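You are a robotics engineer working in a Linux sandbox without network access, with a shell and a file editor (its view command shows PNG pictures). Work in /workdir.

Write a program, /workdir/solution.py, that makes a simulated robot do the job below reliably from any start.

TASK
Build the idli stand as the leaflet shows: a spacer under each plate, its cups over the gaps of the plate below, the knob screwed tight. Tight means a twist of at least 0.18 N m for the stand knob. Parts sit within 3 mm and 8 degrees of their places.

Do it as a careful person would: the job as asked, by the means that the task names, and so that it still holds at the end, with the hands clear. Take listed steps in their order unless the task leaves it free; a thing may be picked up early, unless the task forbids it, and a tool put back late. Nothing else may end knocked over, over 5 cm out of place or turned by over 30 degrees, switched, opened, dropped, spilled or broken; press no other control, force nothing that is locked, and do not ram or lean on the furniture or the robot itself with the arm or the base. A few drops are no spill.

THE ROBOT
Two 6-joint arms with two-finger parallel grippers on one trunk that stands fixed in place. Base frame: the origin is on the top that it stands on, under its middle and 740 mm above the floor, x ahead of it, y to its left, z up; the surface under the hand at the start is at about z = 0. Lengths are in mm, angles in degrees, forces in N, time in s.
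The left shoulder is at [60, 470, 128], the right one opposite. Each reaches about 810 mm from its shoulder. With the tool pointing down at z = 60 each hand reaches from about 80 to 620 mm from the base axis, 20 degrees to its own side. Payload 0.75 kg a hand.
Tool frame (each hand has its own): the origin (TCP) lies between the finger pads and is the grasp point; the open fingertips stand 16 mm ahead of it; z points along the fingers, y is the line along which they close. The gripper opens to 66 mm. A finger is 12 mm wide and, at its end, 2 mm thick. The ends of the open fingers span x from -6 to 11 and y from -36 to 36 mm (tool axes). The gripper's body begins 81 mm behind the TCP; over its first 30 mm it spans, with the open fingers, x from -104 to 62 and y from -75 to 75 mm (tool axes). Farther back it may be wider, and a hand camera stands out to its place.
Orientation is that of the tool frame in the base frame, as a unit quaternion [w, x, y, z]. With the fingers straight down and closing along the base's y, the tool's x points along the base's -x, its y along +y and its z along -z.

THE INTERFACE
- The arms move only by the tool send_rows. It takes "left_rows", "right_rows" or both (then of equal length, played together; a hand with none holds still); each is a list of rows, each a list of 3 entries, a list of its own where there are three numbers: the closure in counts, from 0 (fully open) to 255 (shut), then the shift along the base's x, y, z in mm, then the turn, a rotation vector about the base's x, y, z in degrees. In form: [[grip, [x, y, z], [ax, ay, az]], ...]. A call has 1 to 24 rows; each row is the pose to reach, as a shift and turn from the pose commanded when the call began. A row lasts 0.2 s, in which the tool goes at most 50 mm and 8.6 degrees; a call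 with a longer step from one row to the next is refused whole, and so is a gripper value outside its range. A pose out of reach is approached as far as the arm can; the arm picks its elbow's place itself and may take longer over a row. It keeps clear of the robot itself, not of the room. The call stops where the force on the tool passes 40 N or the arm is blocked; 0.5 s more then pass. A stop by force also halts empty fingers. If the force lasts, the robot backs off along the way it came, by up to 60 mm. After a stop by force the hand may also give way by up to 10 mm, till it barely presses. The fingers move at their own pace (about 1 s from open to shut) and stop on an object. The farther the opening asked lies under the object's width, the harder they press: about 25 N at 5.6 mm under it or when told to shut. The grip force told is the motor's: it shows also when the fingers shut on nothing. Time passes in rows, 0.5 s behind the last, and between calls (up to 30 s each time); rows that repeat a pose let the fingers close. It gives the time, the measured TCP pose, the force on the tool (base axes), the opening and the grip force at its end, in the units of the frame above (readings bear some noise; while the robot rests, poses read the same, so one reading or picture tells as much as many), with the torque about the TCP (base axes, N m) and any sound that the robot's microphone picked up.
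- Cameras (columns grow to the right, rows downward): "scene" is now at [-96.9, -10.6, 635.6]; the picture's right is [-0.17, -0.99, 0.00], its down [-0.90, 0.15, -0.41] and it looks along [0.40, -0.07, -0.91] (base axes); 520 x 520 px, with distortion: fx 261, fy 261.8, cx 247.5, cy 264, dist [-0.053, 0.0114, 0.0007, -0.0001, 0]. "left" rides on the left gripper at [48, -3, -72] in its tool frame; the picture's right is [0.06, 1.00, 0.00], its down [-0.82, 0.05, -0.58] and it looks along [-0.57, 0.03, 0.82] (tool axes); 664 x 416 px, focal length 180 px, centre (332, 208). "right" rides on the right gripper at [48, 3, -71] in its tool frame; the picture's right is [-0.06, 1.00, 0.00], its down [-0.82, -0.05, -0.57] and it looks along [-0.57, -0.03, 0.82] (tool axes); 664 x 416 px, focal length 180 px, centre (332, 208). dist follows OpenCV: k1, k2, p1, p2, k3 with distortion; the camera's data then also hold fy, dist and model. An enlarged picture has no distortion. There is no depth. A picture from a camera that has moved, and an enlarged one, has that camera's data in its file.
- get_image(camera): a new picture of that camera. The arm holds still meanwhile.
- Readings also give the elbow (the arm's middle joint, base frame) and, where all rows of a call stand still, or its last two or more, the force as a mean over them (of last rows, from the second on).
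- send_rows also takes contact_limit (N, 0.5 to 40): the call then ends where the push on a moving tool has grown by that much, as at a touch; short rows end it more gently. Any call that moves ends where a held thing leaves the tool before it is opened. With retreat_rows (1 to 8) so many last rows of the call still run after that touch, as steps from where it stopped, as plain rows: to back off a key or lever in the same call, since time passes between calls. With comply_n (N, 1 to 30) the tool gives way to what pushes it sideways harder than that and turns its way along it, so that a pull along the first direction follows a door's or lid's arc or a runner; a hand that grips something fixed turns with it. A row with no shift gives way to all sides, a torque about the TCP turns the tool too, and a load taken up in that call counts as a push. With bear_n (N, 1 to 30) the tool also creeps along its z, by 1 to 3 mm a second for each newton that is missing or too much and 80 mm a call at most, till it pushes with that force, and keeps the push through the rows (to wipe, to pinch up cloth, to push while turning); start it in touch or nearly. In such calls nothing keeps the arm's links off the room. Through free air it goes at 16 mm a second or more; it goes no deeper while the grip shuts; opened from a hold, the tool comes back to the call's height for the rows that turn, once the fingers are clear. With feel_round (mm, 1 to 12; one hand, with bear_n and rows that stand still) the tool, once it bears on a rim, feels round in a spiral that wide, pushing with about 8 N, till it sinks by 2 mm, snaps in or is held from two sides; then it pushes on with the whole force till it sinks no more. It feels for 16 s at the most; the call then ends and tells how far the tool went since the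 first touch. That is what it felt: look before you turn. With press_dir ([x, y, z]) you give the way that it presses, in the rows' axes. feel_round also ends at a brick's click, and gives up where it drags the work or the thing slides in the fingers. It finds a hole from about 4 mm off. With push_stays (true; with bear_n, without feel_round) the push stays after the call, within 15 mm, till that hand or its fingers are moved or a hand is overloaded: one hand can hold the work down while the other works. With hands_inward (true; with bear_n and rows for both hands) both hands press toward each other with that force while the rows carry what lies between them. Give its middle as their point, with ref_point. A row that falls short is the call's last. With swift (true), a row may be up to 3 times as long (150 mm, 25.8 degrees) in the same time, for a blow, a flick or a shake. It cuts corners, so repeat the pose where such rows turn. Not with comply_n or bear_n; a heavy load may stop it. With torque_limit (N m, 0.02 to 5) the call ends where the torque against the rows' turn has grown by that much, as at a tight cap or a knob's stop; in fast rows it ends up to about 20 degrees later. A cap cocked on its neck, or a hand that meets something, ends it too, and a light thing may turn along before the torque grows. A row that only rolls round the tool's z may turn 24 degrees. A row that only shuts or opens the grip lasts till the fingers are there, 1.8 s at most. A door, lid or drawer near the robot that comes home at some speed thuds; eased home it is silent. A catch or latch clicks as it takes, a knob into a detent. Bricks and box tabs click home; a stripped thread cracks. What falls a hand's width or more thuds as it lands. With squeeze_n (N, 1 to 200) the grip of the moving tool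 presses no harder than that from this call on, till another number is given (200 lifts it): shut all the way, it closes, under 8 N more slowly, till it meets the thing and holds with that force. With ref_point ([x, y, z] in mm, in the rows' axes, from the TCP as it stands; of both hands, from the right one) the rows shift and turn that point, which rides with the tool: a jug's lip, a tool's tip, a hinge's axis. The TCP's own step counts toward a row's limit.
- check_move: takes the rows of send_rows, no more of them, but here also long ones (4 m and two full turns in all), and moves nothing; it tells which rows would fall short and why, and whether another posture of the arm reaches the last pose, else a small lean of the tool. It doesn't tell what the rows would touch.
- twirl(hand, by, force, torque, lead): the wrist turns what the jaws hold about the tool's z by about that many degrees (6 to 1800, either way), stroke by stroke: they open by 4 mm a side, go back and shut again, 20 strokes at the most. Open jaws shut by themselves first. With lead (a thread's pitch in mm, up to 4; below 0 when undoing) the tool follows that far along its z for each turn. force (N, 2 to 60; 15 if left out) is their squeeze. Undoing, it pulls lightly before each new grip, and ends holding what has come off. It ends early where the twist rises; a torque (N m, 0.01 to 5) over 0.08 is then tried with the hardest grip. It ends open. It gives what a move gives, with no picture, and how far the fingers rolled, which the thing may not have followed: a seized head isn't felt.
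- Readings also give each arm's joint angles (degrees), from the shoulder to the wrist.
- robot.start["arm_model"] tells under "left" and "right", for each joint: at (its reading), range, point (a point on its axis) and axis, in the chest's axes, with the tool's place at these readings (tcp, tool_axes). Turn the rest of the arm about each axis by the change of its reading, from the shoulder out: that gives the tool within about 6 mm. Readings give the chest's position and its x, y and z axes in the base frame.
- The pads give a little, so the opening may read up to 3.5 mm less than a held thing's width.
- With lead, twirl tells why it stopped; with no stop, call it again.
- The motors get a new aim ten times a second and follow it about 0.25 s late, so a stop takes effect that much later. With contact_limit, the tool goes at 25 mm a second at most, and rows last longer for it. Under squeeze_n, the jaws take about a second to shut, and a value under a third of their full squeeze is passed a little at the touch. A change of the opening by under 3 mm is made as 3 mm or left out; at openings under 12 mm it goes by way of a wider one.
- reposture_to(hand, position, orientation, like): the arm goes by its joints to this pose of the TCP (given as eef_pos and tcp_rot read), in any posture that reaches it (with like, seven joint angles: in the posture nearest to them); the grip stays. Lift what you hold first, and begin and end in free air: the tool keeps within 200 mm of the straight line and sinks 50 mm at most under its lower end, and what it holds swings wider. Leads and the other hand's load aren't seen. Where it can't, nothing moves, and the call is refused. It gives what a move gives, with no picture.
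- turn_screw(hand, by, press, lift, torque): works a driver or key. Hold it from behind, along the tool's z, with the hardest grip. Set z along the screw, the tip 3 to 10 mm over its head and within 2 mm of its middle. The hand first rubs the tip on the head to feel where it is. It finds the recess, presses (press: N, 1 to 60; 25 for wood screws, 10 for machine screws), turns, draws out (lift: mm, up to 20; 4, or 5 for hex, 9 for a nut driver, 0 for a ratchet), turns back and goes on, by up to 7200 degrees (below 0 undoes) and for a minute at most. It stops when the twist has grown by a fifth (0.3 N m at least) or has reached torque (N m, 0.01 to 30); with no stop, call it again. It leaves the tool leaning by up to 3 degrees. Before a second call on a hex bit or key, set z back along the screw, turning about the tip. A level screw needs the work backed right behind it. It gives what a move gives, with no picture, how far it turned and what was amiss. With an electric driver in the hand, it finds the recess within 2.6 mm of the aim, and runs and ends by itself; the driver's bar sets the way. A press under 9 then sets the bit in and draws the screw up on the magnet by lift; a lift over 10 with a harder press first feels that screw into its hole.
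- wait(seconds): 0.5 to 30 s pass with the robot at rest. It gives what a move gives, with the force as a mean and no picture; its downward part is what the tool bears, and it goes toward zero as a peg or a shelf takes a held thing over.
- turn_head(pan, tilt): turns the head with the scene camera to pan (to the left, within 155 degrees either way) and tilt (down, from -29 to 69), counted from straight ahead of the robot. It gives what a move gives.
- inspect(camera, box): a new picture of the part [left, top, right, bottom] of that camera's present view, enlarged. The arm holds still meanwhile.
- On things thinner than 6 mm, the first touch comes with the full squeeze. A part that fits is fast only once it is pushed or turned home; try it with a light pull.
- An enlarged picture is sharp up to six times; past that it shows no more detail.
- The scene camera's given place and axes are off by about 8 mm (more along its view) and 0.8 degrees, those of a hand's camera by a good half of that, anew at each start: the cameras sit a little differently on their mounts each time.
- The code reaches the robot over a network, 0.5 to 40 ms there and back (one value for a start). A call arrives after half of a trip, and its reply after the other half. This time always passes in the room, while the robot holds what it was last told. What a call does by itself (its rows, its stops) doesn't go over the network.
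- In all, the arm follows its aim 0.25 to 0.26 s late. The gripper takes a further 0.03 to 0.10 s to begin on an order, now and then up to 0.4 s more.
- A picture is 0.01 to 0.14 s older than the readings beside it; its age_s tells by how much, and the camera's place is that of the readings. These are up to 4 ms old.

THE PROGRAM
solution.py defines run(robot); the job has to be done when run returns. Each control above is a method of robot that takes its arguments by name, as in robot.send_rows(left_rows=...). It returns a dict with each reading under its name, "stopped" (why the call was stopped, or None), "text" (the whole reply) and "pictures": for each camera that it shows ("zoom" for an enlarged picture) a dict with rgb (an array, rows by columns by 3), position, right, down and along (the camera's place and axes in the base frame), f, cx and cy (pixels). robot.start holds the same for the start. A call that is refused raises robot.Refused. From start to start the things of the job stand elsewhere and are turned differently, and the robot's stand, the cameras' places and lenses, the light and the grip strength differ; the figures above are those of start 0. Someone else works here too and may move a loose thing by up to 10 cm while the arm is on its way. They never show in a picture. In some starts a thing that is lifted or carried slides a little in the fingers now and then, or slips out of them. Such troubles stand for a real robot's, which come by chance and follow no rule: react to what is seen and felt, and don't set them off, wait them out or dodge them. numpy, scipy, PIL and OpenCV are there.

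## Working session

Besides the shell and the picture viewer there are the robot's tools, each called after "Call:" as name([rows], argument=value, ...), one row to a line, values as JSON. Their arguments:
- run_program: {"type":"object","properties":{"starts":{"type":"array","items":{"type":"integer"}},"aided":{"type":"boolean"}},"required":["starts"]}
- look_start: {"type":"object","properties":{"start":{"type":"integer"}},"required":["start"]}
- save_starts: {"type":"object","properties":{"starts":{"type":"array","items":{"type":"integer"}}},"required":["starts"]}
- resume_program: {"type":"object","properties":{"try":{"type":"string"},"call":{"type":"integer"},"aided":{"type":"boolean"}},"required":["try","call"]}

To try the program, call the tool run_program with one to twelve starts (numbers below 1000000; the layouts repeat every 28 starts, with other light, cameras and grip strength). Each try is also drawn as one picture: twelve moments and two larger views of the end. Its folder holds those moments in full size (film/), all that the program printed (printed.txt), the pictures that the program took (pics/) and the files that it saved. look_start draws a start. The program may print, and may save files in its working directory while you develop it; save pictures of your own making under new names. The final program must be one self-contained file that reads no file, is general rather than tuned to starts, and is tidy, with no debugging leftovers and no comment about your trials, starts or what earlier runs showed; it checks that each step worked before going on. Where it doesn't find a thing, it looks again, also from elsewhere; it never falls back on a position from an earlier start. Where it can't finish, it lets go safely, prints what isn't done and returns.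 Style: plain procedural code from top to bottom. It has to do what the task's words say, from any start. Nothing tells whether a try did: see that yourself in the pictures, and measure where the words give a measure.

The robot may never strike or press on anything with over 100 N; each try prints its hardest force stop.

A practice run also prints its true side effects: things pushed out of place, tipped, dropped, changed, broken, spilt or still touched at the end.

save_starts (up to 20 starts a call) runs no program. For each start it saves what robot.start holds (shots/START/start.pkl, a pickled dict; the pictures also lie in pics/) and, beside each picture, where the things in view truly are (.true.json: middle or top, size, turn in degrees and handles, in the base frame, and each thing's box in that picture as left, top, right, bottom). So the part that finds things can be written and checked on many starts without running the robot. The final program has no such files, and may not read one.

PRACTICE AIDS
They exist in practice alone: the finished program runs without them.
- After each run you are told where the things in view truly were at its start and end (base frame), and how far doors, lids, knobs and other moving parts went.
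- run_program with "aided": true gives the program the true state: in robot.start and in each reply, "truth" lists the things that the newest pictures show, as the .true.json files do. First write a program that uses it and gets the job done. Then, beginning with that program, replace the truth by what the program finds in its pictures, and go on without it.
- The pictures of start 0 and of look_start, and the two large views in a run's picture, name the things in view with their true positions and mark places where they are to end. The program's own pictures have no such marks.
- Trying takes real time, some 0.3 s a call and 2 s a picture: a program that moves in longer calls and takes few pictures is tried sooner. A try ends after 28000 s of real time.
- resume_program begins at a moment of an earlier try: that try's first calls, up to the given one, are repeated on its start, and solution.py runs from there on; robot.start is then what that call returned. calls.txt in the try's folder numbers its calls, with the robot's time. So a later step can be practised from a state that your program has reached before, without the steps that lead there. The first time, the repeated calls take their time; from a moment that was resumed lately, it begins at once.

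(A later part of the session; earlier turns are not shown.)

```bash
cd /workdir && sed -n 620,1200p solution.py
```

```text
SLACK = np.array([0.09, 0.12, 0.1, 0.1, 0.05, 0.3])        # errors not worth setting a joint going for
STIFFNESS = 3500.0          # of shoulder and elbow, N mm for each degree
OPEN, SHUT = 0, 255


def forward(arm, joints):
    """The tool's pose at these angles of waist, shoulder, elbow, forearm, wrist and hand."""
    upper = about_z(joints[0]) @ about_y(joints[1])
    lower = upper @ about_y(joints[2])
    tool = lower @ about_z(joints[3]) @ about_y(joints[4]) @ about_z(joints[5])
    return frame(tool, arm["shoulder"] + UPPER_ARM * upper[:, 2] + FOREARM * lower[:, 2] + HAND * tool[:, 2])


def backward(arm, pose):
    """The joint angles that give a pose; out of reach, the arm is stretched toward it."""
    wrist = pose[:3, 3] - HAND * pose[:3, 2] - arm["shoulder"]
    bend = np.arccos(np.clip((wrist @ wrist - UPPER_ARM ** 2 - FOREARM ** 2) / (2 * UPPER_ARM * FOREARM), -1, 1))
    waist, shoulder, elbow = np.degrees([
        np.arctan2(wrist[1], wrist[0]),
        np.arctan2(np.hypot(*wrist[:2]), wrist[2])
        - np.arctan2(FOREARM * np.sin(bend), UPPER_ARM + FOREARM * np.cos(bend)), bend])
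    rest = (about_z(waist) @ about_y(shoulder + elbow)).T @ pose[:3, :3]
    return np.r_[waist, shoulder, elbow, np.degrees([
        np.arctan2(rest[1, 2], rest[0, 2]), np.arccos(np.clip(rest[2, 2], -1, 1)),
        np.arctan2(rest[2, 1], -rest[2, 0])])]


def pose_at(arm, joints):
    """Where the tool truly is when the joints read so."""
    return shifted(forward(arm, joints + arm["offsets"]), arm["shift"])


def joints_for(arm, pose):
    return backward(arm, shifted(pose, -arm["shift"])) - arm["offsets"]


def tool_pose(arm):
    return pose_at(arm, arm["joints"])


def read_pose(reply, hand):
    w, x, y, z = reply[hand + "_tcp_rot"]
    return frame(Rotation.from_quat([x, y, z, w]).as_matrix(), reply[hand + "_eef_pos"])


def take_readings(arm, reply):
    arm["joints"] = backward(arm, read_pose(reply, arm["hand"]))
    arm["width"] = reply[arm["hand"] + "_gripper_width"]
    arm["push"], arm["twist"] = reply[arm["hand"] + "_force"][2], reply[arm["hand"] + "_moment"][2]
    if reply["stopped"]:
        arm["command"] = read_pose(reply, arm["hand"])


def make_arm(robot, hand):
    """All that is known of an arm. It is sent to the pose that it reads, so that its command is known."""
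    start = robot.start
    shoulder = np.add(start["arm_model"][hand]["point"][1], start["chest position"])
    pose = read_pose(start, hand)
    arm = {"robot": robot, "hand": hand, "side": np.sign(shoulder[1]), "shoulder": shoulder,
           "command": pose, "grip": OPEN, "load": None, "sag": np.zeros(6), "offsets": np.zeros(6),
           "shift": np.zeros(3), "sightings": [], "lens": start["pictures"][hand],
           "mount": inverse(pose) @ make_view(start["pictures"][hand])["told"]}
    try:
        reply = robot.reposture_to(hand=hand, position=start[hand + "_eef_pos"],
                                   orientation=start[hand + "_tcp_rot"], like=start[hand + "_joint angles"])
    except robot.Refused:
        reply = start
    take_readings(arm, reply)
    return arm


def send(arm, commands, **options):
    """Play a list of commanded poses; gives why the robot stopped, or None."""
    for first in range(0, len(commands), 24):
        steps = [difference(pose, arm["command"]) for pose in commands[first:first + 24]]
        rows = [[arm["grip"], step[:3].tolist(), step[3:].tolist()] for step in steps]
        reply = arm["robot"].send_rows(**{arm["hand"] + "_rows": rows}, **options)
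        arm["command"] = nudged(arm["command"], steps[-1])
        take_readings(arm, reply)
        if reply["stopped"]:
            return reply["stopped"]
    return None


def way(arm, start, end, shares):
    """Poses between two, with the wrist swinging round the shoulder."""
    places, rotations = [], []
    for pose in (start, end):
        x, y, z = pose[:3, 3] - HAND * pose[:3, 2] - arm["shoulder"]
        places.append(np.array([np.degrees(np.arctan2(y, x)), np.hypot(x, y), z]))
        rotations.append(about_z(-places[-1][0]) @ pose[:3, :3])
    swing = turn_vector(rotations[1] @ rotations[0].T)
    poses = []
    for share in shares:
        angle, radius, height = places[0] + share * (places[1] - places[0])
        rotation = about_z(angle) @ turn(share * swing) @ rotations[0]
        wrist = arm["shoulder"] + radius * heading(angle) + height * UP
        poses.append(frame(rotation, wrist + HAND * rotation[:, 2]))
    return poses


def move(arm, *targets, speed=170.0, touching=False):
    """Take the tool through the targets, each joint commanded ahead by what its friction takes.

    A move through free air also learns how far the joints sag; one that is touching doesn't.
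    """
    path = []
    start = tool_pose(arm)
    for target in targets:
        marks = way(arm, start, target, np.linspace(0, 1, 5))
        steps = np.array([difference(b, a) for a, b in zip(marks, marks[1:])])
        seconds = 4 * max(np.linalg.norm(steps[:, :3], axis=1).max() / speed,
                          np.linalg.norm(steps[:, 3:], axis=1).max() / 32)
        count = int(np.ceil(seconds / 0.2))
        paces = np.r_[0.5, np.ones(count - 1), 0.5] if count > 2 else np.ones(max(count, 1))
        path += way(arm, start, target, np.cumsum(paces) / paces.sum())
        start = target
    before = arm["joints"]
    aim, sense, commands = before.copy(), np.zeros(6), [arm["command"]]
    for pose in path:
        joints = joints_for(arm, pose)
        moves = abs(joints - aim) > SLACK
        sense[moves] = np.sign(joints - aim)[moves]
        aim = np.where(moves | (sense * (joints - aim) > 0), joints, aim)
        command = forward(arm, aim + arm["sag"] + sense * FRICTION)
        step = difference(command, commands[-1])
        if np.linalg.norm(step[:3]) > 49 or np.linalg.norm(step[3:]) > 8.4:
            commands.append(nudged(commands[-1], step / 2))
        commands.append(command)
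    stopped = send(arm, commands[1:] + commands[-1:])
    if touching:
        return
    if stopped:
        raise Trouble(f"the {arm['hand']} arm was stopped: {stopped}")
    trust = 0.8 if abs(aim - before).max() > 15 else 0.4
    arm["sag"] = arm["sag"] + trust * (aim - arm["joints"])


def miss(arm, target):
    return difference(target, tool_pose(arm))


def settle(arm, target, across, upward):
    """Move to the target, and again while the readings show the tool beside it."""
    for _ in range(4):
        move(arm, target, speed=50)
        off = miss(arm, target)
        if np.hypot(*off[:2]) < across and abs(off[2]) < upward and np.linalg.norm(off[3:]) < 0.8:
            break


def set_grip(arm, grip):
    arm["grip"] = int(grip)
    send(arm, [arm["command"]] * 2)


def press(arm, newtons):
    """Bear straight down with about this force."""
    reach = distance(tool_pose(arm)[:3, 3], arm["shoulder"])
    levers = np.array([0, reach, reach - UPPER_ARM * np.sin(np.radians(arm["joints"][1])), 0, 0, 0])
    for _ in range(2):
        command = forward(arm, arm["joints"] + arm["sag"] + newtons * levers / STIFFNESS)
        send(arm, [nudged(arm["command"], share * difference(command, arm["command"])) for share in (0.5, 1, 1)])
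        if abs(newtons - arm["push"]) < 2.5:
            break
        arm["sag"] = arm["sag"] + np.clip(newtons - arm["push"], -5, 5) * levers / STIFFNESS


def roll(arm, angle, pace, **options):
    """Turn the hand's last joint alone, by pace degrees a row; gives why the robot stopped, or None."""
    count = max(int(np.ceil(abs(angle) / pace)), 1)
    rows = [[arm["grip"], [0, 0, 0], (arm["command"][:3, 2] * angle * min(row / count, 1)).tolist()]
            for row in range(1, count + 2)]
    reply = arm["robot"].send_rows(**{arm["hand"] + "_rows": rows}, **options)
    arm["command"] = arm["command"] @ frame(about_z(angle))
    take_readings(arm, reply)
    return reply["stopped"]


def grip_for(width):
    return np.clip(SHUT * (1 - width / 66), OPEN, SHUT)


def tool_at(position, course, lean=0.0):
    """The tool pointing down and leaning along its course, with its camera behind."""
    return frame(about_z(course) @ about_y(180 - lean), position)


def bearing(arm, place):
    return np.degrees(np.arctan2(place[1] - arm["shoulder"][1], place[0] - arm["shoulder"][0]))


def at_height(pose, height):
    return shifted(pose, (height - pose[2, 3]) * UP)


def travel(arm, target, height=205.0):
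    """Up to where nothing stands in the way, across, and down to the target."""
    start = tool_pose(arm)
    if distance(start[:3, 3], target[:3, 3]) < 12 and np.linalg.norm(miss(arm, target)[3:]) < 8:
        return move(arm, target)
    stops = [at_height(pose, height) for pose in (start, target) if pose[2, 3] < height - 8]
    move(arm, *stops, target)


def park(arm):
    """Take the hand to the side, out of the scene camera's sight of the table."""
    place = arm["shoulder"] + [260, -20 * arm["side"], 160]
    target = tool_at(place, bearing(arm, place))
    if np.linalg.norm(miss(arm, target)[:3]) > 50:
        travel(arm, target)


# ---------------------------------------------------------------- looking

def zoom(robot, camera, lens, pose, centre, radius):
    """An enlarged view of the ball round centre, for a camera at pose."""
    local = apply(inverse(pose), centre)
    flat = local[:2] / max(local[2], 1)
    square = min(flat @ flat, 3.0)
    k1, k2 = lens.get("dist", (0, 0))[:2]
    middle = np.array([lens["cx"], lens["cy"]]) + lens["f"] * flat * (1 + k1 * square + k2 * square ** 2)
    size = np.array(lens["rgb"].shape[1::-1])
    half = lens["f"] * radius / max(local[2], 1) * np.sqrt(1 + flat ** 2)
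    span = size * np.clip((2 * half / size).max(), 1 / 6, 1)
    corner = np.clip(middle - span / 2, 0, size - span)
    reply = robot.inspect(camera=camera, box=[int(round(v)) for v in (*corner, *(corner + span))])
    view = make_view(reply["pictures"]["zoom"])
    view["pose"] = pose
    return view


def scene_view(job, centre, radius):
    return zoom(job["robot"], "scene", job["lens"], job["eye"], centre, radius)


def hand_view(arm, centre, radius):
    return zoom(arm["robot"], arm["hand"], arm["lens"], tool_pose(arm) @ arm["mount"], centre, radius)


def sight(finder, view, guess, **search):
    """Fit a thing in a view; the fit's "place" is its pose in the room."""
    fit = finder(view, inverse(view["pose"]) @ guess, **search)
    if fit:
        fit["place"] = view["pose"] @ fit["pose"]
    return fit


def tilt_of(pose):
    return angle_between(pose[:3, 2], UP)


def levelled(pose):
    return upright(pose[:3, 3], yaw_of(pose))


def find_mount(arm):
    """Tell the hand camera's place on the tool from the open fingertips."""
    for radius in (42, 60, 100):
        view = hand_view(arm, apply(tool_pose(arm), [3, 0, 10]), radius)
        fit = find_fingers(view, inverse(arm["mount"]))
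        if fit:
            arm["mount"] = arm["first mount"] = inverse(fit["pose"])
            return
    raise Trouble(f"the {arm['hand']} camera doesn't show the fingers")


def calibrate(arm, plate_seen, plate):
    """Add a sighting of a plate that stands at a known pose, and fit the arm's errors anew."""
    arm["sightings"].append((arm["joints"], plate_seen, plate))

    def adopt(errors):
        arm["offsets"], arm["shift"] = errors[:6], errors[6:9]
        arm["mount"] = frame(turn(errors[9:])) @ arm["first mount"]

    def misfit(errors):
        adopt(errors)
        misses = [difference(pose_at(arm, joints) @ arm["mount"] @ seen, known) / np.repeat([1.0, 0.3], 3)
                  for joints, seen, known in arm["sightings"]]
        return np.r_[np.ravel(misses), errors / [2, 2, 2, 4, 4, 5, 10, 10, 3, 0.5, 0.5, 0.5]]

    arm["errors"] = least_squares(misfit, arm.get("errors", np.zeros(12)), loss="soft_l1", f_scale=2).x
    adopt(arm["errors"])


def plate_from_scene(job, guess, **search):
    spread = search.get("spread", 12)
    return sight(find_plate, scene_view(job, guess[:3, 3], PLATE_RADIUS + 4 + spread), guess, **search)


def plate_from_hand(arm, guess, **search):
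    spread = search.get("spread", 12)
    return sight(find_plate, hand_view(arm, guess[:3, 3], PLATE_RADIUS + spread), guess, **search)


def resting_from_hand(arm, kind, guess):
    view = hand_view(arm, guess[:3, 3] + RIMS[kind][-1][1] / 2 * UP, 40 if kind == "spacer" else 50)
    return sight(find_resting, view, guess, kind=kind, spread=20)


def scene_map(job):
    return table_map([scene_view(job, [x, y, 0], 195) for x in (130, 470) for y in (-340, 0, 340)])


def shadow_of(eye, place, radius):
    """The map's cells that a level disc hides from a camera at eye."""
    stretch = (eye[2] - PLATE_REST) / max(eye[2] - place[2], 20)
    return np.linalg.norm(MAP_POINTS - (eye + stretch * (place - eye)), axis=-1) < radius * stretch


def top_plate(job):
    """Pose of the plate that lies uppermost on the stand."""
    return job["stand"] @ upright(job["plates"] * STOREY * UP, 45 * job["plates"])


def rod_tip(job):
    return job["stand"][:3, 3] + ROD_TOP * UP


def four_plates(job):
    """The poses of the base's plate and the loose ones, or None where not all of them show."""
    places = []
    for place in rims_on_map(scene_map(job)):
        fit = plate_from_scene(job, upright(place), spread=24, yaw_spread=44)
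        if fit and fit["holes"] >= 7 and all(distance(fit["place"][:3, 3], p[:3, 3]) > 100 for p in places):
            places.append(fit["place"])
        if len(places) == 4:
            return places
    return None


def set_scene_camera(job):
    """Level the scene camera by the plates, and tell the base from the loose ones by its height."""
    for pan, tilt in ((0, 63), (0, 55), (8, 68), (-8, 60)):
        job["robot"].turn_head(pan=pan, tilt=tilt)
        job["lens"] = job["robot"].get_image(camera="scene")["pictures"]["scene"]
        job["eye"] = make_view(job["lens"])["told"]
        places = four_plates(job)
        if places:
            break
    else:
        raise Trouble("the base and the three plates weren't found")
    eye, normal = job["eye"][:3, 3], unit(sum(place[:3, 2] for place in places))
    level = frame(align(normal, UP), eye) @ frame(position=-eye)
    places = sorted((level @ place for place in places), key=lambda place: place[2, 3])
    lift = (PLATE_REST - np.mean([place[2, 3] for place in places[:3]])) * UP
    job["eye"] = shifted(level @ job["eye"], lift)
    job["stand"] = levelled(shifted(places[3], lift))


def stand_guesses(job, plates):
    """Where the top of the stand may be with so many plates on it: as last seen, else wherever a rim shows."""
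    top = upright(job["stand"][:3, 3] + plates * STOREY * UP, yaw_of(job["stand"]) + 45 * plates)
    yield top
    chart = table_map([scene_view(job, top[:3, 3], 230)], top[2, 3])
    for place in [place for place in rims_on_map(chart) if distance(place, top[:3, 3]) < 150][:2]:
        yield upright([place[0], place[1], top[2, 3]])


def find_stand(job, *counts):
    """Measure the stand anew; counts are the numbers of plates that may be on it, the likeliest first."""
    for guesses in zip(*(stand_guesses(job, count) for count in counts)):
        for guess in guesses:
            fit = plate_from_scene(job, guess, yaw_spread=44, depth=0.03)
            if not fit:
                continue
            top = fit["place"]
            storeys = (top[2, 3] - BASE_REST) / STOREY
            if round(storeys) in counts and abs(storeys - round(storeys)) < 0.13 and tilt_of(top) < 3:
                job["plates"] = round(storeys)
                yaw = yaw_of(top) - 45 * job["plates"]
                job["stand"] = upright(top[:3, 3] - job["plates"] * STOREY * UP, yaw)
                return
    raise Trouble("the stand wasn't found upright")


def spacer_shows(job):
    """Whether the rod comes out of a spacer rather than out of the top plate's bare hub."""
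    seat = shifted(top_plate(job), HUB_TOP * UP)
    view = scene_view(job, seat[:3, 3], 30)
    hub, spacer = (bore_contrast(view, inverse(view["pose"]) @ shifted(seat, rise * UP))
                   for rise in (0, SPACER_HEIGHT))
    return spacer > hub


def knob_gap(job):
    """How far the knob stands over its seat, or None where it isn't on the rod."""
    seat = shifted(job["stand"], KNOB_SEAT * UP)
    view = scene_view(job, apply(seat, 20 * UP), 40)
    pose = inverse(view["pose"]) @ seat
    gaps, sides = np.mgrid[-6:14:0.5, -2:3].reshape(2, -1, 1)
    shifts = gaps * pose[:3, 2] + sides * unit(np.cross(pose[:3, 3], pose[:3, 2]))
    contrasts = outline_contrast(view, pose, knob_edges(pose), shifts)
    return gaps[contrasts.argmax(), 0] if contrasts.max() > 0.25 else None


def knob_is_down(job):
    gap = knob_gap(job)
    return gap is not None and gap < 2


def missing(job, kind):
    """How many loose things of a kind are yet to be found."""
    wanted = {"plate": 3 - job["plates"], "spacer": 3 - job["spacers"], "knob": int(job["knob"] == "loose")}
    return wanted[kind] - sum(thing["kind"] == kind for thing in job["things"])


def is_new(job, kind, place):
    """Whether a thing of this kind is still wanted and none is known at this place."""
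    apart = 100 if kind == "plate" else 22
    return missing(job, kind) > 0 and all(
        distance(place, thing["pose"][:3, 3]) > apart for thing in job["things"] if thing["kind"] == kind)


def spot_things(job, chart, eye, confirm):
    """Note the loose things on a map that was taken from eye; gives the cells that are hidden.

    confirm(kind, guess) looks closer and gives the thing's pose, or None where it isn't one.
    """
    top = top_plate(job)[:3, 3]
    hidden = (MAP_POINTS[..., 0] > 680) | (abs(MAP_POINTS[..., 1]) > 560)
    for height in np.arange(10, ROD_TOP + BASE_REST + 10, 5):
        hidden |= shadow_of(eye, [top[0], top[1], height], PLATE_RADIUS + 5 if height < top[2] + 6 else 12)

    def note(kind, place):
        pose = confirm(kind, upright(place)) if is_new(job, kind, place) else None
        if pose is not None and is_new(job, kind, pose[:3, 3]):
            job["things"].append({"kind": kind, "pose": pose, "tilt": 0})

    for place in rims_on_map(chart):
        if distance(place, top) > 120:
            note("plate", place)
    for thing in job["things"]:
        if thing["kind"] == "plate":
            hidden |= shadow_of(eye, thing["pose"][:3, 3], PLATE_RADIUS + 5)
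    for kind, place in specks_on_map(chart, hidden):
        height = SPACER_HEIGHT if kind == "spacer" else 0.65 * KNOB_HEIGHT
        note(kind, eye + (place - eye) * (eye[2] - height) / (eye[2] - place[2]) - height * UP)
    return hidden


def survey(job):
    """Find the loose things and the leaflet with the scene camera."""
    def confirm(kind, guess):
        if kind == "plate":
            fit = plate_from_scene(job, guess, yaw_spread=44, depth=0.03)
            return fit and fit["place"]
        return guess if all(distance(guess[:3, 3], place) > 12 for place in job["empty places"]) else None

    chart, eye = scene_map(job), job["eye"][:3, 3]
    earlier, job["things"] = job["things"], []
    hidden = spot_things(job, chart, eye, confirm)
    for thing in earlier:
        place = thing["pose"][:3, 3]
        if thing["kind"] != "plate" and on_map(hidden, place) and is_new(job, thing["kind"], place):
            job["things"].append(thing)
    foot = leaflet_on_map(chart)
    if foot is not None and "leaflet" not in job:
        job["leaflet"] = eye + (foot - eye) * eye[2] / (eye[2] - PLATE_REST)


# ---------------------------------------------------------------- choosing how to reach

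def both_sides(points):
    return np.array([[x, side * y, z] for x, y, z in points for side in (-1, 1)], float)


FINGER_POINTS = both_sides([(-5, 37, 16), (11, 37, 16), (-12, 48, -25), (20, 48, -25)])
BODY_POINTS = both_sides([(-18, 58, -55), (25, 58, -55), (66, 22, -58), (-104, 30, -81), (-70, 30, -81),
                          (62, 35, -81), (-35, 75, -81), (35, 75, -81), (0, 75, -81), (-104, 30, -135),
                          (75, 35, -135), (-35, 75, -115), (35, 75, -115), (-50, 40, -200), (50, 40, -200)])
HAND_POINTS = np.vstack([FINGER_POINTS, BODY_POINTS])
SIZES = {"plate": (PLATE_RADIUS, PLATE_REST + HUB_TOP), "spacer": (SPACER_RADIUS, SPACER_HEIGHT),
         "knob": (KNOB_RADIUS, KNOB_HEIGHT)}
LEANS = (0, 8, -8, 15, -15, 22, -22, 30, -30)
FULL_LEAN = 37              # with more, the gripper's body comes too near the table


def obstacles(job, but=None, stand=True):
    """What stands on the table, as upright cylinders: x, y, radius, top."""
    columns = [(0, 0, 58, 60), (-15, 0, 50, 700)] + [(*arm["shoulder"][:2], 125, 90) for arm in job["arms"]]
    columns += [(*thing["pose"][:2, 3], *SIZES[thing["kind"]]) for thing in job["things"] if thing is not but]
    if stand:
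        x, y, top = top_plate(job)[:3, 3]
        columns += [(x, y, PLATE_RADIUS, top + 3), (x, y, HUB_RADIUS, rod_tip(job)[2])]
    return np.array(columns, float)


def clearance(job, points, columns):
    """The least gap between the points and the columns or the leaflet."""
    beside = np.linalg.norm(points[:, None, :2] - columns[:, :2], axis=2) - columns[:, 2]
    gap = np.maximum(beside, points[:, 2:] - columns[:, 3]).min()
    if "leaflet" in job:
        left, right = job["leaflet"]
        along = unit(left - right)
        behind = (points - right) @ np.cross(along, UP)
        aside = abs((points - (left + right) / 2) @ along) - distance(left, right) / 2
        slope = np.radians(LEAFLET_LEAN)
        before = points[:, 2] * np.sin(slope) - behind * np.cos(slope)
        gap = min(gap, np.maximum.reduce([before, aside, points[:, 2] - LEAFLET_HEIGHT]).min())
    return gap


def strain(arm, pose, leeway=0.0):
    """How awkward a pose is for the arm; infinite where it can't be reached."""
    waist, shoulder, elbow, _, wrist, _ = joints_for(arm, pose)
    inward = -arm["side"] * waist
    swivel = abs(wrap(yaw_of(pose @ frame(about_y(180))) - waist))
    beyond = max(inward - WAIST_LIMIT, -60 - inward, shoulder - 79, elbow - 160, (14 - elbow) / 8,
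                 15 - wrist, (wrist - 123) / 2, (swivel - 86) / 20)
    if beyond > leeway:
        return np.inf
    return np.sum(np.maximum([(inward - 71) / 4, (40 - elbow) / 20, (wrist - 116) / 7, swivel / 80], 0) ** 2)


def cost_of(job, arm, pose, columns, rise):
    """How awkward it is to come down to a pose from rise mm above it."""
    cost = max(strain(arm, pose), strain(arm, shifted(pose, rise * UP)))
    if np.isfinite(cost):
        gap = min(clearance(job, apply(pose, HAND_POINTS), columns), apply(pose, BODY_POINTS)[:, 2].min())
        cost += (max(30 - gap, 0) / 10) ** 2 if gap > 5 else np.inf
    return cost


def grip_point(kind, lean):
    """The tool's pose in the frame of an upright part that it grips with this lean."""
    pose = tool_at([0, 0, 0], 0, lean)
    between = np.array([0 if kind == "knob" else (TIP_NEAR + TIP_FAR) / 2, 0, TIP_AHEAD - 6])
    tips = apply(pose, np.array([[TIP_NEAR, 0, TIP_AHEAD], [TIP_FAR, 0, TIP_AHEAD]]) - between)
    lowest = {"plate": 2.0, "spacer": 3.0, "knob": KNOB_NECK - 1, "base": ROD_TOP - 22}[kind]
    return shifted(pose, (lowest - tips[:, 2].min()) * UP - pose[:3, :3] @ between)


def gripping(kind, place, course, lean):
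    return upright(place, course) @ grip_point(kind, lean)


def courses(arm, place):
    """The ways in which the hand may face at a place."""
    return bearing(arm, place) + np.arange(-90, 91, 10)


def easiest_grip(job, thing, columns, stops):
    """The easiest grip on a thing that is to pass these stops (place, turn), or None."""
    plans = [{"arm": arm, "lean": lean, "course": course, "thing": thing}
             for arm in job["arms"] for lean in LEANS for course in courses(arm, stops[0][0])]
    for plan in plans:
        poses = [gripping(thing["kind"], place, plan["course"] + angle, plan["lean"]) for place, angle in stops]
        costs = [cost_of(job, plan["arm"], pose, columns, 60) for pose in poses]
        plan["cost"] = (plan["lean"] / 18) ** 2 + sum(costs)
    best = min(plans, key=lambda plan: plan["cost"])
    return best if np.isfinite(best["cost"]) else None


def plan_transfer(job, thing, goal, goal_yaw=None, onto_rod=True):
    """The easiest way to take a thing to goal: its cost, arm, lean and both courses."""
    kind, place = thing["kind"], thing["pose"][:3, 3]
    at_pick, at_goal = obstacles(job, thing), obstacles(job, thing, stand=not onto_rod)
    best = {"cost": np.inf}
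    for arm in job["arms"]:
        for lean in LEANS:
            def cost(where, course, columns):
                pose = gripping(kind, where, course, lean)
                return cost_of(job, arm, pose, columns, max(CARRY_HEIGHT - where[2], 0))

            ends = [(cost(goal, course, at_goal), course) for course in courses(arm, goal)]
            if min(ends)[0] + (lean / 18) ** 2 >= best["cost"]:
                continue
            for course in courses(arm, place):
                pick = cost(place, course, at_pick) + (lean / 18) ** 2
                if pick >= best["cost"]:
                    continue
                if goal_yaw is not None:
                    turned = wrap(course + goal_yaw - yaw_of(thing["pose"]) - bearing(arm, goal), 90)
                    ends = [(cost(goal, end, at_goal), end) for end in bearing(arm, goal) + turned + [-90, 0, 90]]
                if pick + min(ends)[0] < best["cost"]:
                    best = {"cost": pick + min(ends)[0], "arm": arm, "lean": lean, "course": course,
                            "end course": min(ends)[1], "thing": thing, "goal": goal}
    return best if np.isfinite(best["cost"]) else None
```

```bash
cd /workdir && sed -n 1200,1570p solution.py
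```

```text
def plan_feed(job, thing):
    """The easiest way to take a thing to the rod; a plate's cups are to come over the gaps below."""
    yaw = yaw_of(top_plate(job)) + 45 if thing["kind"] == "plate" else None
    return plan_transfer(job, thing, rod_tip(job), yaw)


def room_at(job, place, radius, columns):
    """The gap round a thing of this radius that is put on the table at place."""
    return clearance(job, np.array([[place[0], place[1], 0.0]]), columns) - radius


def free_spots(job, thing):
    """Places on the table with room for a thing."""
    kind, columns = thing["kind"], obstacles(job, thing)
    height, margin = (PLATE_REST, 15) if kind == "plate" else (0, 50)
    spots = [np.array([x, y, height], float) for x in range(190, 520, 40) for y in range(-320, 321, 40)]
    return [spot for spot in spots if room_at(job, spot, SIZES[kind][0], columns) > margin]


def plan_relay(job, thing):
    """A way to take a thing to a free spot from which it can be taken to the rod, or None."""
    kind = thing["kind"]

    def awkward(spot):
        return sum(min(9, *(strain(arm, gripping(kind, spot, bearing(arm, spot), lean)) + lean / 30
                            for lean in (0, 15, 30))) for arm in job["arms"])

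    for spot in sorted(free_spots(job, thing), key=awkward)[:25]:
        plan = plan_transfer(job, thing, spot, onto_rod=False)
        if plan:
            yaw = yaw_of(thing["pose"]) + plan["end course"] - plan["course"]
            others = [other for other in job["things"] if other is not thing]
            if plan_feed(dict(job, things=others), {"kind": kind, "pose": upright(spot, yaw)}):
                return plan
    return None


def pinching(kind, place, course, lean, tilt, along):
    """The tool's pose that grips a tilted spacer or knob so far along its axis."""
    point = apply(upright(place, course) @ resting(kind, tilt), along * UP)
    return tool_at(point, course, lean) @ frame(position=[-(TIP_NEAR + TIP_FAR) / 2, 0, 4.5 - TIP_AHEAD])


def plan_righting(job, thing):
    """A way to stand a fallen part up: gripped with a lean to one side, put down with a lean to the other.

    Where the hand can't lean so far, the part is first laid as it is where the hand can.
    """
    kind, place, columns = thing["kind"], thing["pose"][:3, 3], obstacles(job, thing)
    headlong = thing["tilt"] == 180
    along = SPACER_HEIGHT / 2 if kind == "spacer" else KNOB_NECK / 2 if headlong else (KNOB_NECK + KNOB_RIM) / 2

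    def cost(arm, where, course, lean, tilt):
        return cost_of(job, arm, pinching(kind, where, course, lean, tilt, along), columns, CARRY_HEIGHT)

    picks = []
    for arm in job["arms"]:
        for course in yaw_of(thing["pose"]) + np.arange(0, 360, 10 if headlong else 180):
            ahead = 1 if abs(wrap(course - yaw_of(thing["pose"]))) < 90 else -1
            for side in (1, -1) if headlong or kind == "spacer" else (ahead,):
                for lean in (*LEANS, -side * FULL_LEAN):
                    spare = FULL_LEAN + side * lean
                    price = cost(arm, place, course, lean, side * thing["tilt"])
                    price += spare / 7 if spare < 8 else 30 + (lean / 18) ** 2
                    picks.append((price, arm, course, lean, side, spare < 8))
    for price, arm, course, lean, side, rights in sorted(picks, key=lambda pick: pick[0])[:6]:
        tilt = side * thing["tilt"]
        end_lean = side * FULL_LEAN if rights else lean
        stances = [(end_lean, tilt + lean - end_lean)] + ([] if rights else [(-side * FULL_LEAN, tilt)])
        ends = [(sum(cost(arm, spot, end, *stance) for stance in stances) + distance(spot, place) / 200, spot, end)
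                for spot in free_spots(job, thing) for end in courses(arm, spot)[::2]]
        end_price, spot, end = min(ends, key=lambda end: end[0], default=(np.inf, None, None))
        if np.isfinite(price + end_price):
            return {"cost": price + end_price, "arm": arm, "thing": thing, "course": course, "lean": lean,
                    "tilt": tilt, "along": along, "spot": upright(spot, end), "end tilt": stances[0][1]}
    return None


def screwing_pose(arm, stand, course=None):
    """The tool upright over the stand's rod, with the knob's head between the fingers."""
    place = stand + (KNOB_SEAT + KNOB_NECK + 1 + TIP_AHEAD) * UP
    return tool_at(place, bearing(arm, place) if course is None else course)


def screwing_strain(arm, stand):
    return strain(arm, screwing_pose(arm, stand))


def plan_shift(job, blocked=()):
    """A short way to bring the base where a hand can turn the knob and can fetch one of the blocked things."""
    rod = {"kind": "base", "pose": shifted(job["stand"], (10 if job["plates"] == 3 else 0) * UP)}
    place, columns = job["stand"][:3, 3], obstacles(job, stand=False)
    for length in (10, 20, 30, 45, 60, 80, 100, 130, 160):
        options = []
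        for shift in (length * heading(angle) for angle in range(0, 360, 20)):
            gap = room_at(job, place + shift, PLATE_RADIUS, columns)
            awkward = min(screwing_strain(arm, place + shift) for arm in job["arms"])
            apart = max((distance(place + shift, thing["pose"][:3, 3]) for thing in blocked), default=0)
            if gap > 6 and awkward < 0.6:
                options.append((awkward + 5 / gap - apart / 30, shift))
        for _, shift in sorted(options, key=lambda option: option[0])[:3]:
            after = dict(job, stand=shifted(job["stand"], shift))
            feeds = [plan_feed(after, thing) for thing in blocked]
            if not blocked or any(feed and feed["cost"] < 8 for feed in feeds):
                plan = easiest_grip(job, rod, columns, [(rod["pose"][:3, 3] + step, 0) for step in (0, shift)])
                if plan:
                    return dict(plan, shift=shift)
    return None


# ---------------------------------------------------------------- handling the parts

FINDERS = {"spacer": find_spacer, "knob": find_knob}
GRIP_WIDTHS = {"plate": 2 * HUB_RADIUS, "spacer": 2 * SPACER_RADIUS, "knob": 2 * KNOB_RADIUS,
               "knob's neck": 2 * KNOB_NECK_RADIUS, "base": 2 * ROD_RADIUS}
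UNDERSIDES = {"plate": HUB_BOTTOM, "spacer": 0.0, "knob": 0.0}
FIRST_LOOK = 75.0           # height over the grasp
FED = 5.3                   # a part that sinks so far below the rod's tip is on the rod


def viewpoint(job, arm, place, away, lean, swivel):
    """A pose that points the tool at place, as near as may be to this lean and swivel."""
    columns = obstacles(job)
    options = []
    for its_lean in LEANS:
        for course in courses(arm, place):
            pose = tool_at(place, course, its_lean) @ frame(position=-away * UP)
            cost = cost_of(job, arm, pose, columns, 0)
            wish = ((its_lean - lean) / 15) ** 2 + ((course - bearing(arm, place) - swivel) / 40) ** 2
            options.append((3 * cost + wish, pose))
    cost, pose = min(options, key=lambda option: option[0])
    return pose if np.isfinite(cost) else None


def learn_arm(job, arm):
    """Look at plates from several poses to learn where the hand truly goes."""
    find_mount(arm)
    plates = sorted((thing["pose"] for thing in job["things"] if thing["kind"] == "plate"),
                    key=lambda pose: distance(pose[:3, 3], arm["shoulder"]))
    own = [pose for pose in plates if pose[1, 3] * arm["side"] > 0] or plates[:1]
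    tour = [(own[0], 230, 0, 0), (job["stand"], 230, 15, 0), (own[-1], 130, 22, 45), (own[0], 120, -15, -45),
            (job["stand"], 240, 25, -30), (own[0], 200, 10, 30)]
    for plate, away, lean, swivel in tour:
        pose = viewpoint(job, arm, plate[:3, 3], away, lean, swivel)
        if pose is None or len(arm["sightings"]) >= 4:
            continue
        travel(arm, pose, 235)
        if arm["sightings"]:
            fit = plate_from_hand(arm, plate, spread=24, lean=3)
        else:
            fit = plate_from_hand(arm, plate, spread=50, lean=6, yaw_spread=16, depth=0.12)
        if not fit or fit["holes"] < 6:
            continue
        now = plate_from_scene(job, plate, spread=6, yaw_spread=4, depth=0)
        if now and distance(now["place"][:3, 3], plate[:3, 3]) < 3:
            calibrate(arm, fit["pose"], levelled(plate))
    if len(arm["sightings"]) < 2:
        raise Trouble(f"the {arm['hand']} camera didn't find the plates")
    park(arm)


def look_elsewhere(job):
    """Look for missing things with the hands' cameras: behind the stand, then all over the table."""
    def confirm(kind, guess):
        fit = resting_from_hand(arm, kind, guess) if kind in TILTS else plate_from_hand(arm, guess, yaw_spread=44)
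        return fit and fit["place"]

    stand = job["stand"][:3, 3] * [1, 1, 0]
    behind = stand + 140 * unit((stand - job["eye"][:3, 3]) * [1, 1, 0])
    for arm in sorted(job["arms"], key=lambda arm: distance(arm["shoulder"], behind)):
        own_side = [np.array([x, y * arm["side"], 0]) for x, y in ((430, 300), (260, 130), (110, 220))]
        for place in [behind] + own_side:
            wanted = any(missing(job, kind) > 0 for kind in SIZES)
            pose = viewpoint(job, arm, place, 250, 0, 0) if wanted else None
            if pose is not None:
                travel(arm, pose, 235)
                view = hand_view(arm, place, 200)
                spot_things(job, table_map([view]), view["pose"][:3, 3], confirm)
        park(arm)


def part_from_hand(arm, kind, guess, spread, drops=(0,), **plate_search):
    """The pose of a part near guess, or lower by one of the drops, as the hand's camera shows it; or None."""
    if kind in FINDERS:
        view = hand_view(arm, apply(guess, SIZES[kind][1] / 2 * UP), 1.5 * SIZES[kind][0] + spread)
        finder, search = FINDERS[kind], {"spread": spread}
    else:
        view = hand_view(arm, guess[:3, 3], PLATE_RADIUS + spread)
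        finder, search = find_plate, dict(plate_search, spread=spread)
    best, pose = 0, None
    for drop in drops:
        fit = sight(finder, view, shifted(guess, -drop * UP), **search)
        if fit and fit["score"] > 1.08 * best:
            best, pose = fit["score"], fit["place"]
    if pose is not None and kind in FINDERS:
        return frame(align(guess[:3, 2], pose[:3, 2]) @ guess[:3, :3], pose[:3, 3])
    return pose


def holds(arm):
    """Whether the fingers' opening fits the part that they are to hold."""
    load = arm["load"]
    return bool(load) and -6 < arm["width"] - GRIP_WIDTHS[load["kind"]] < 3


def load_pose(arm):
    return tool_pose(arm) @ arm["load"]["held"]


def look_at_load(arm):
    """Measure how the held part sits between the fingers; gives by how much that has changed."""
    load = arm["load"]
    if not holds(arm):
        raise Trouble(f"the {load['kind']} has left the fingers")
    for spread, yaw_spread, lean in ((5, 12, 0), (14, 32, 6), (14, 32, 12)):
        pose = part_from_hand(arm, load["kind"], load_pose(arm), spread, drops=(0, 5, 10),
                              yaw_spread=yaw_spread, lean=lean)
        if pose is not None:
            change = difference(pose, load_pose(arm))
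            load["held"] = inverse(tool_pose(arm)) @ pose
            return change
    raise Trouble(f"the {load['kind']} doesn't show between the fingers")


def examine(job, arm, thing, tool):
    """Look from a pose of the tool how a spacer or the knob rests; gives whether that is as was thought."""
    kind, before, tilt = thing["kind"], thing["pose"], thing["tilt"]
    arm["grip"] = OPEN
    travel(arm, tool)
    fit = resting_from_hand(arm, kind, before)
    if not fit:
        job["empty places"].append(before[:3, 3])
        raise Trouble(f"the {kind} isn't where it was seen")
    thing.update(pose=fit["place"], tilt=fit["tilt"])
    turned = wrap(yaw_of(fit["place"]) - yaw_of(before), 180 if kind == "spacer" else 360)
    return fit["tilt"] == tilt and abs(turned) < 13


def pick_up(arm, grasp, kind, home, lift=25):
    """Come down to the grasp, shut the fingers on the part that rests at home, and lift it."""
    move(arm, shifted(grasp, 7 * UP), speed=60)
    settle(arm, grasp, 1.0 if kind == "knob" else 1.6, 1.0)
    arm["load"] = {"kind": kind, "home": home, "held": inverse(tool_pose(arm)) @ home}
    set_grip(arm, SHUT)
    if not holds(arm):
        raise Trouble(f"the fingers missed the {kind}")
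    move(arm, shifted(tool_pose(arm), lift * UP), speed=60)


def take(job, plan, lift=25):
    """Pick up the plan's thing, after two looks at it on the way down."""
    arm, thing, kind = plan["arm"], plan["thing"], plan["thing"]["kind"]
    place = thing["pose"][:3, 3] * ([1, 1, 0] if kind in FINDERS else 1)
    stack = inverse(thing["pose"]) @ top_plate(job) if kind == "base" else np.eye(4)
    arm["grip"] = OPEN
    for rise, spread in ((FIRST_LOOK, 16), (24, 7)):
        travel(arm, shifted(gripping(kind, place, plan["course"], plan["lean"]), rise * UP))
        pose = part_from_hand(arm, kind, upright(place, yaw_of(thing["pose"])) @ stack, spread)
        if pose is None:
            raise Trouble(f"the {kind} isn't where it was seen")
        thing["pose"] = pose = pose @ inverse(stack)
        eye = (tool_pose(arm) @ arm["mount"])[:3, 3]
        height = np.clip(pose[2, 3], -3, 3) / 2 if kind in FINDERS else pose[2, 3]
        place = eye + (pose[:3, 3] - eye) * (eye[2] - height) / (eye[2] - pose[2, 3])
    grasp = gripping(kind, place, plan["course"], plan["lean"])
    pick_up(arm, grasp, kind, upright(place, yaw_of(thing["pose"])), lift)


def let_go(arm):
    """Open the fingers and rise straight up."""
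    set_grip(arm, grip_for(arm["width"] + 24))
    arm["load"] = None
    pose = tool_pose(arm)
    move(arm, shifted(pose, 20 * UP), at_height(pose, max(pose[2, 3] + 25, 205)), speed=120)


def set_down(arm, place):
    """Put the held part on the table at a pose."""
    target = place @ inverse(arm["load"]["held"])
    travel(arm, shifted(target, 12 * UP))
    move(arm, shifted(target, -1.5 * UP), speed=25, touching=True)
    let_go(arm)


def end_yaw(plan):
    """The held part's yaw when the tool has the plan's last course."""
    load = plan["arm"]["load"]
    return yaw_of(gripping(load["kind"], [0, 0, 0], plan["end course"], plan["lean"]) @ load["held"])


def tip_for(job, arm):
    """The rod's tip, measured in the same frame as the held part."""
    if arm["load"]["kind"] == "plate":
        fit = plate_from_scene(job, load_pose(arm), spread=8, yaw_spread=4, depth=0.03)
        if not fit:
            return rod_tip(job)
        return rod_tip(job) + load_pose(arm)[:3, 3] - fit["place"][:3, 3]
    fit = plate_from_hand(arm, top_plate(job), spread=10, yaw_spread=8, depth=0.03)
    if not fit:
        raise Trouble("the stand isn't where it was seen")
    tip = apply(fit["place"], (ROD_TOP - job["plates"] * STOREY) * UP)
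    return tip


def tool_over(arm, tip, yaw, gap):
    """The tool's pose that has the held part's underside gap mm over the rod's tip."""
    load = arm["load"]
    return upright(tip + (gap - UNDERSIDES[load["kind"]]) * UP, yaw) @ inverse(load["held"])


def feed_onto_rod(job, arm, yaw):
    """Bring the held part's bore over the rod and feed it on; gives the place of the rod's tip."""
    hover = tool_over(arm, rod_tip(job), yaw, 20)
    travel(arm, hover, max(205, hover[2, 3]))
    for attempt in range(7):
        look_at_load(arm)
        tip = tip_for(job, arm) + (1.5 * heading(137 * attempt) if attempt > 1 else 0)
        if not np.isfinite(strain(arm, tool_over(arm, tip, yaw, 11), 1.0)):
            break
        move(arm, tool_over(arm, tip, yaw, 11), speed=40)
        settle(arm, tool_over(arm, tip, yaw, 5), 1.0, 2.5)
        for depth in (9, 15):
            move(arm, tool_over(arm, tip, yaw, -depth), speed=20, touching=True)
            sunk = miss(arm, tool_over(arm, tip, yaw, 0))[2]
            if not 1.5 < sunk < FED + 1:
                break
        if sunk > FED:
            change = np.zeros(6) if arm["load"]["kind"] == "knob" else look_at_load(arm)
            if sunk - change[2] > FED - 1 and np.hypot(*change[3:5]) < 5:
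                return tip
        move(arm, shifted(tool_pose(arm), 22 * UP), speed=40, touching=True)
    raise Trouble(f"the {arm['load']['kind']} doesn't go onto the rod")


def slide_home(job, arm, tip, yaw):
    """Lower the held part along the rod, as far as the gripper's body lets it, and let go."""
    load = arm["load"]
    seat = job["plates"] * STOREY + HUB_TOP + (SPACER_HEIGHT if load["kind"] == "plate" else 0)
    room = 72 + np.linalg.norm(load["held"][:3, 3]) - UNDERSIDES[load["kind"]]
    end = tool_over(arm, tip, yaw, -min(ROD_TOP - seat - 1.5, room))
    move(arm, end, speed=45, touching=True)
    let_go(arm)


# ---------------------------------------------------------------- screwing the knob

STROKE = 155.0              # the wrist rolls from so far back to so far ahead
DOWN_FORCES = (15, 20, 10, 24)      # too little lets the stand turn on the table, too much lets the fingers slip
TIGHT, TIGHT_ENOUGH = 0.27, 0.22    # N m beyond what the wrist and the running thread take


def grip_knob(job, arm):
    """Centre the open fingers on the rod and shut them on the knob."""
    fit = plate_from_hand(arm, top_plate(job), spread=12, yaw_spread=16, depth=0.03)
    if not fit:
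        raise Trouble("the stand isn't where it was seen")
    place = apply(fit["place"], (ROD_TOP - 3 * STOREY) * UP) - ROD_TOP * UP
    job["stand"] = upright(place, yaw_of(fit["place"]) - 3 * 45)
    target = screwing_pose(arm, place, yaw_of(tool_pose(arm) @ frame(about_y(180))))
    if tool_pose(arm)[2, 3] > target[2, 3] + 10:
        move(arm, at_height(target, tool_pose(arm)[2, 3]), shifted(target, 6 * UP), speed=60)
    settle(arm, target, 0.8, 2.0)
    set_grip(arm, SHUT)
    if abs(arm["width"] - GRIP_WIDTHS["knob"]) > 4:
        raise Trouble("the fingers missed the knob")


def spin_knob(arm, idle_twists):
    """One brisk stroke, which notes the twist of the running thread; True where the knob got snug."""
    while arm["joints"][5] < STROKE - 2:
```

```bash
cd /workdir && sed -n 1570,1810p solution.py
```

```text
    while arm["joints"][5] < STROKE - 2:
        stopped = roll(arm, min(STROKE - arm["joints"][5], 170), 9, torque_limit=0.1)
        if stopped or arm["twist"] > np.median(idle_twists) + 0.08:
            return True
        idle_twists.append(arm["twist"])
    return False


def tighten_knob(arm, idle):
    """Turn in small steps till the knob is tight or the twist stops growing; gives the twist reached."""
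    twists, levels = [0.0, 0.0], [0.0]
    while levels[-1] < TIGHT and (len(levels) < 8 or max(levels[-4:]) > max(levels[:-4]) + 0.015):
        roll(arm, 3, 3)
        twists.append(arm["twist"] - idle)
        levels.append(np.mean(twists[-3:]))
    return max(levels)


def screw_knob(job):
    """Run the knob down in strokes and tighten it, bearing down so that the stand doesn't turn along."""
    arm = min(job["arms"], key=lambda arm: strain(arm, screwing_pose(arm, job["stand"][:3, 3]), 1.5))
    over = shifted(screwing_pose(arm, job["stand"][:3, 3]), 35 * UP)
    if not np.isfinite(strain(arm, over, 1.5)):
        raise Trouble("neither hand reaches the knob from straight above")
    snug, idle_twists, twists = knob_is_down(job), [0.06], []
    arm["grip"] = OPEN
    travel(arm, over, over[2, 3])
    for _ in range(20):
        roll(arm, (-30 if snug else -STROKE) - arm["joints"][5], 22)
        grip_knob(job, arm)
        press(arm, DOWN_FORCES[len(twists)])
        if snug:
            twist = tighten_knob(arm, np.median(idle_twists))
            snug = twist > 0.08
            if snug:
                twists.append(twist)
        else:
            snug = spin_knob(arm, idle_twists)
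        press(arm, 3)
        set_grip(arm, grip_for(54))
        if max(twists, default=0) > TIGHT or len(twists) == len(DOWN_FORCES):
            break
    let_go(arm)
    park(arm)
    find_stand(job, 3)
    if max(twists, default=0) < TIGHT_ENOUGH or not knob_is_down(job):
        raise Trouble("the knob isn't tight on its seat")
    job["knob"] = "tight"


# ---------------------------------------------------------------- the job

ROUNDS = 12                 # fresh starts after trouble, at the most
STEPS = 20                  # in one round, at the most


def loose(job, kind):
    """The loose things of a kind, those next to the stand first."""
    return sorted((thing for thing in job["things"] if thing["kind"] == kind),
                  key=lambda thing: distance(thing["pose"][:3, 3], rod_tip(job)))


def forget(job, thing):
    job["things"] = [other for other in job["things"] if other is not thing]


def shift_base(job, plan):
    """Lift the base by its rod and set it down where the hands have room to work."""
    arm, shift = plan["arm"], plan["shift"]
    take(job, plan)
    set_down(arm, shifted(arm["load"]["home"], shift))
    job["stand"] = shifted(job["stand"], shift)
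    park(arm)
    find_stand(job, job["plates"])


def relay(job, plan):
    """Move a part to where it can be taken to the rod."""
    arm, kind = plan["arm"], plan["thing"]["kind"]
    forget(job, plan["thing"])
    take(job, plan)
    look_at_load(arm)
    pose = upright(plan["goal"], end_yaw(plan))
    set_down(arm, pose)
    job["things"].append({"kind": kind, "pose": pose, "tilt": 0})
    park(arm)


def right_part(job, plan):
    """Turn a fallen spacer or knob toward upright, or lay it where that can be done."""
    arm, thing, kind = plan["arm"], plan["thing"], plan["thing"]["kind"]

    def grasp():
        return pinching(kind, thing["pose"][:3, 3], plan["course"], plan["lean"], plan["tilt"], plan["along"])

    if all(examine(job, arm, thing, shifted(grasp(), rise * UP)) for rise in (FIRST_LOOK, 35)):
        home = upright(thing["pose"][:3, 3], plan["course"]) @ resting(kind, plan["tilt"])
        pick_up(arm, grasp(), "knob's neck" if thing["tilt"] == 180 else kind, home)
        set_down(arm, plan["spot"] @ resting(kind, plan["end tilt"]))
        thing.update(pose=plan["spot"], tilt=0)
    park(arm)


def stands_upright(job, plan):
    """Whether the plan's thing is a plate, or else a spacer or knob that is seen not to have fallen over."""
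    arm, thing = plan["arm"], plan["thing"]
    if thing["kind"] == "plate":
        return True
    grasp = gripping(thing["kind"], thing["pose"][:3, 3], plan["course"], plan["lean"])
    return examine(job, arm, thing, shifted(grasp, FIRST_LOOK * UP))


def add_part(job, plan):
    """Put the next spacer or plate, or the knob, on the rod and see that it sits there."""
    arm, kind = plan["arm"], plan["thing"]["kind"]
    forget(job, plan["thing"])
    take(job, plan)
    if kind == "plate":
        look_at_load(arm)
        find_stand(job, job["plates"])
        yaw = end_yaw(plan) + wrap(yaw_of(top_plate(job)) + 45 - end_yaw(plan), 90)
    else:
        yaw = end_yaw(plan)
    slide_home(job, arm, feed_onto_rod(job, arm, yaw), yaw)
    park(arm)
    before = progress(job)
    check_stand(job, job["plates"] + (kind == "plate"))
    if progress(job) == before:
        raise Trouble(f"the {kind} doesn't show on the stand")


def straighten_plate(job):
    """Lift the top plate a little on the rod and turn it so that its cups lie over the gaps."""
    thing, askew = {"kind": "plate", "pose": top_plate(job)}, job["askew"]
    place, columns = thing["pose"][:3, 3], obstacles(job, stand=False)
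    plan = easiest_grip(job, thing, columns, [(place, 0), (place, -askew)])
    if not plan:
        raise Trouble("neither hand can turn the top plate")
    arm = plan["arm"]
    take(job, plan, 6)
    target = arm["load"]["home"] @ frame(about_z(-askew)) @ inverse(arm["load"]["held"])
    move(arm, shifted(target, 6 * UP), target, speed=40, touching=True)
    let_go(arm)
    park(arm)
    check_stand(job, job["plates"])


def progress(job):
    return job["plates"], job["spacers"], job["knob"]


def check_stand(job, *counts):
    """See where the stand is and what is on it."""
    before, plates = job["stand"], job["plates"]
    find_stand(job, *counts)
    if distance(before[:3, 3], job["stand"][:3, 3]) < 8 and (job["plates"] > plates or job["askew"]):
        askew = wrap(job["askew"] + yaw_of(job["stand"]) - yaw_of(before), 90)
        job["askew"] = askew if abs(askew) > 4.5 else 0.0
    if job["plates"] == 3:
        job["knob"] = "loose" if knob_gap(job) is None else "on"
    elif job["spacers"] == job["plates"] and spacer_shows(job):
        job["spacers"] += 1


def take_stock(job):
    """Find everything, at the start and after any trouble."""
    for arm in job["arms"]:
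        park(arm)
    if "stand" in job:
        check_stand(job, *range(job["plates"], job["spacers"] + 1))
    else:
        set_scene_camera(job)
    survey(job)
    for arm in job["arms"]:
        if len(arm["sightings"]) < 2:
            learn_arm(job, arm)
    look_elsewhere(job)


def next_step(job):
    """Do the leaflet's next step, or what it takes to make that step possible."""
    if job["askew"]:
        return straighten_plate(job)
    if job["knob"] == "on":
        return screw_knob(job)
    awkward = min(screwing_strain(arm, job["stand"][:3, 3]) for arm in job["arms"])
    plan = plan_shift(job) if awkward > (3 if job["plates"] else 1) else None
    if plan:
        return shift_base(job, plan)
    kind = "knob" if job["plates"] == 3 else "plate" if job["spacers"] > job["plates"] else "spacer"
    for planner, act in ((plan_feed, add_part), (plan_relay, relay)):
        for thing in loose(job, kind):
            plan = plan_righting(job, thing) if thing["tilt"] else planner(job, thing)
            if plan and thing["tilt"]:
                return right_part(job, plan)
            if plan:
                return act(job, plan) if stands_upright(job, plan) else park(plan["arm"])
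    plan = plan_shift(job, loose(job, kind)) if loose(job, kind) else None
    if not plan:
        raise Trouble(f"no {kind} was found within reach")
    return shift_base(job, plan)


def free_hands(job):
    """Put back what a hand holds, and open the fingers."""
    for arm in job["arms"]:
        try:
            if holds(arm):
                set_down(arm, arm["load"]["home"])
            elif arm["grip"] == SHUT:
                let_go(arm)
        except (Trouble, job["robot"].Refused) as trouble:
            print(f"While letting go: {trouble}")


def run(robot):
    job = {"robot": robot, "arms": [make_arm(robot, hand) for hand in ("left", "right")],
           "plates": 0, "spacers": 0, "knob": "loose", "things": [], "empty places": [], "askew": 0.0}
    for _ in range(ROUNDS):
        try:
            take_stock(job)
            for _ in range(STEPS):
                next_step(job)
                if job["knob"] == "tight":
                    print("The stand is built and its knob is tight.")
                    return
        except (Trouble, robot.Refused, ValueError) as trouble:
            print(f"Trouble: {trouble}")
            free_hands(job)
    print(f"Not done: {job['spacers']} of 3 spacers and {job['plates']} of 3 plates are on, "
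          f"and the knob is {'not tight' if job['knob'] == 'on' else 'not on'}.")
```

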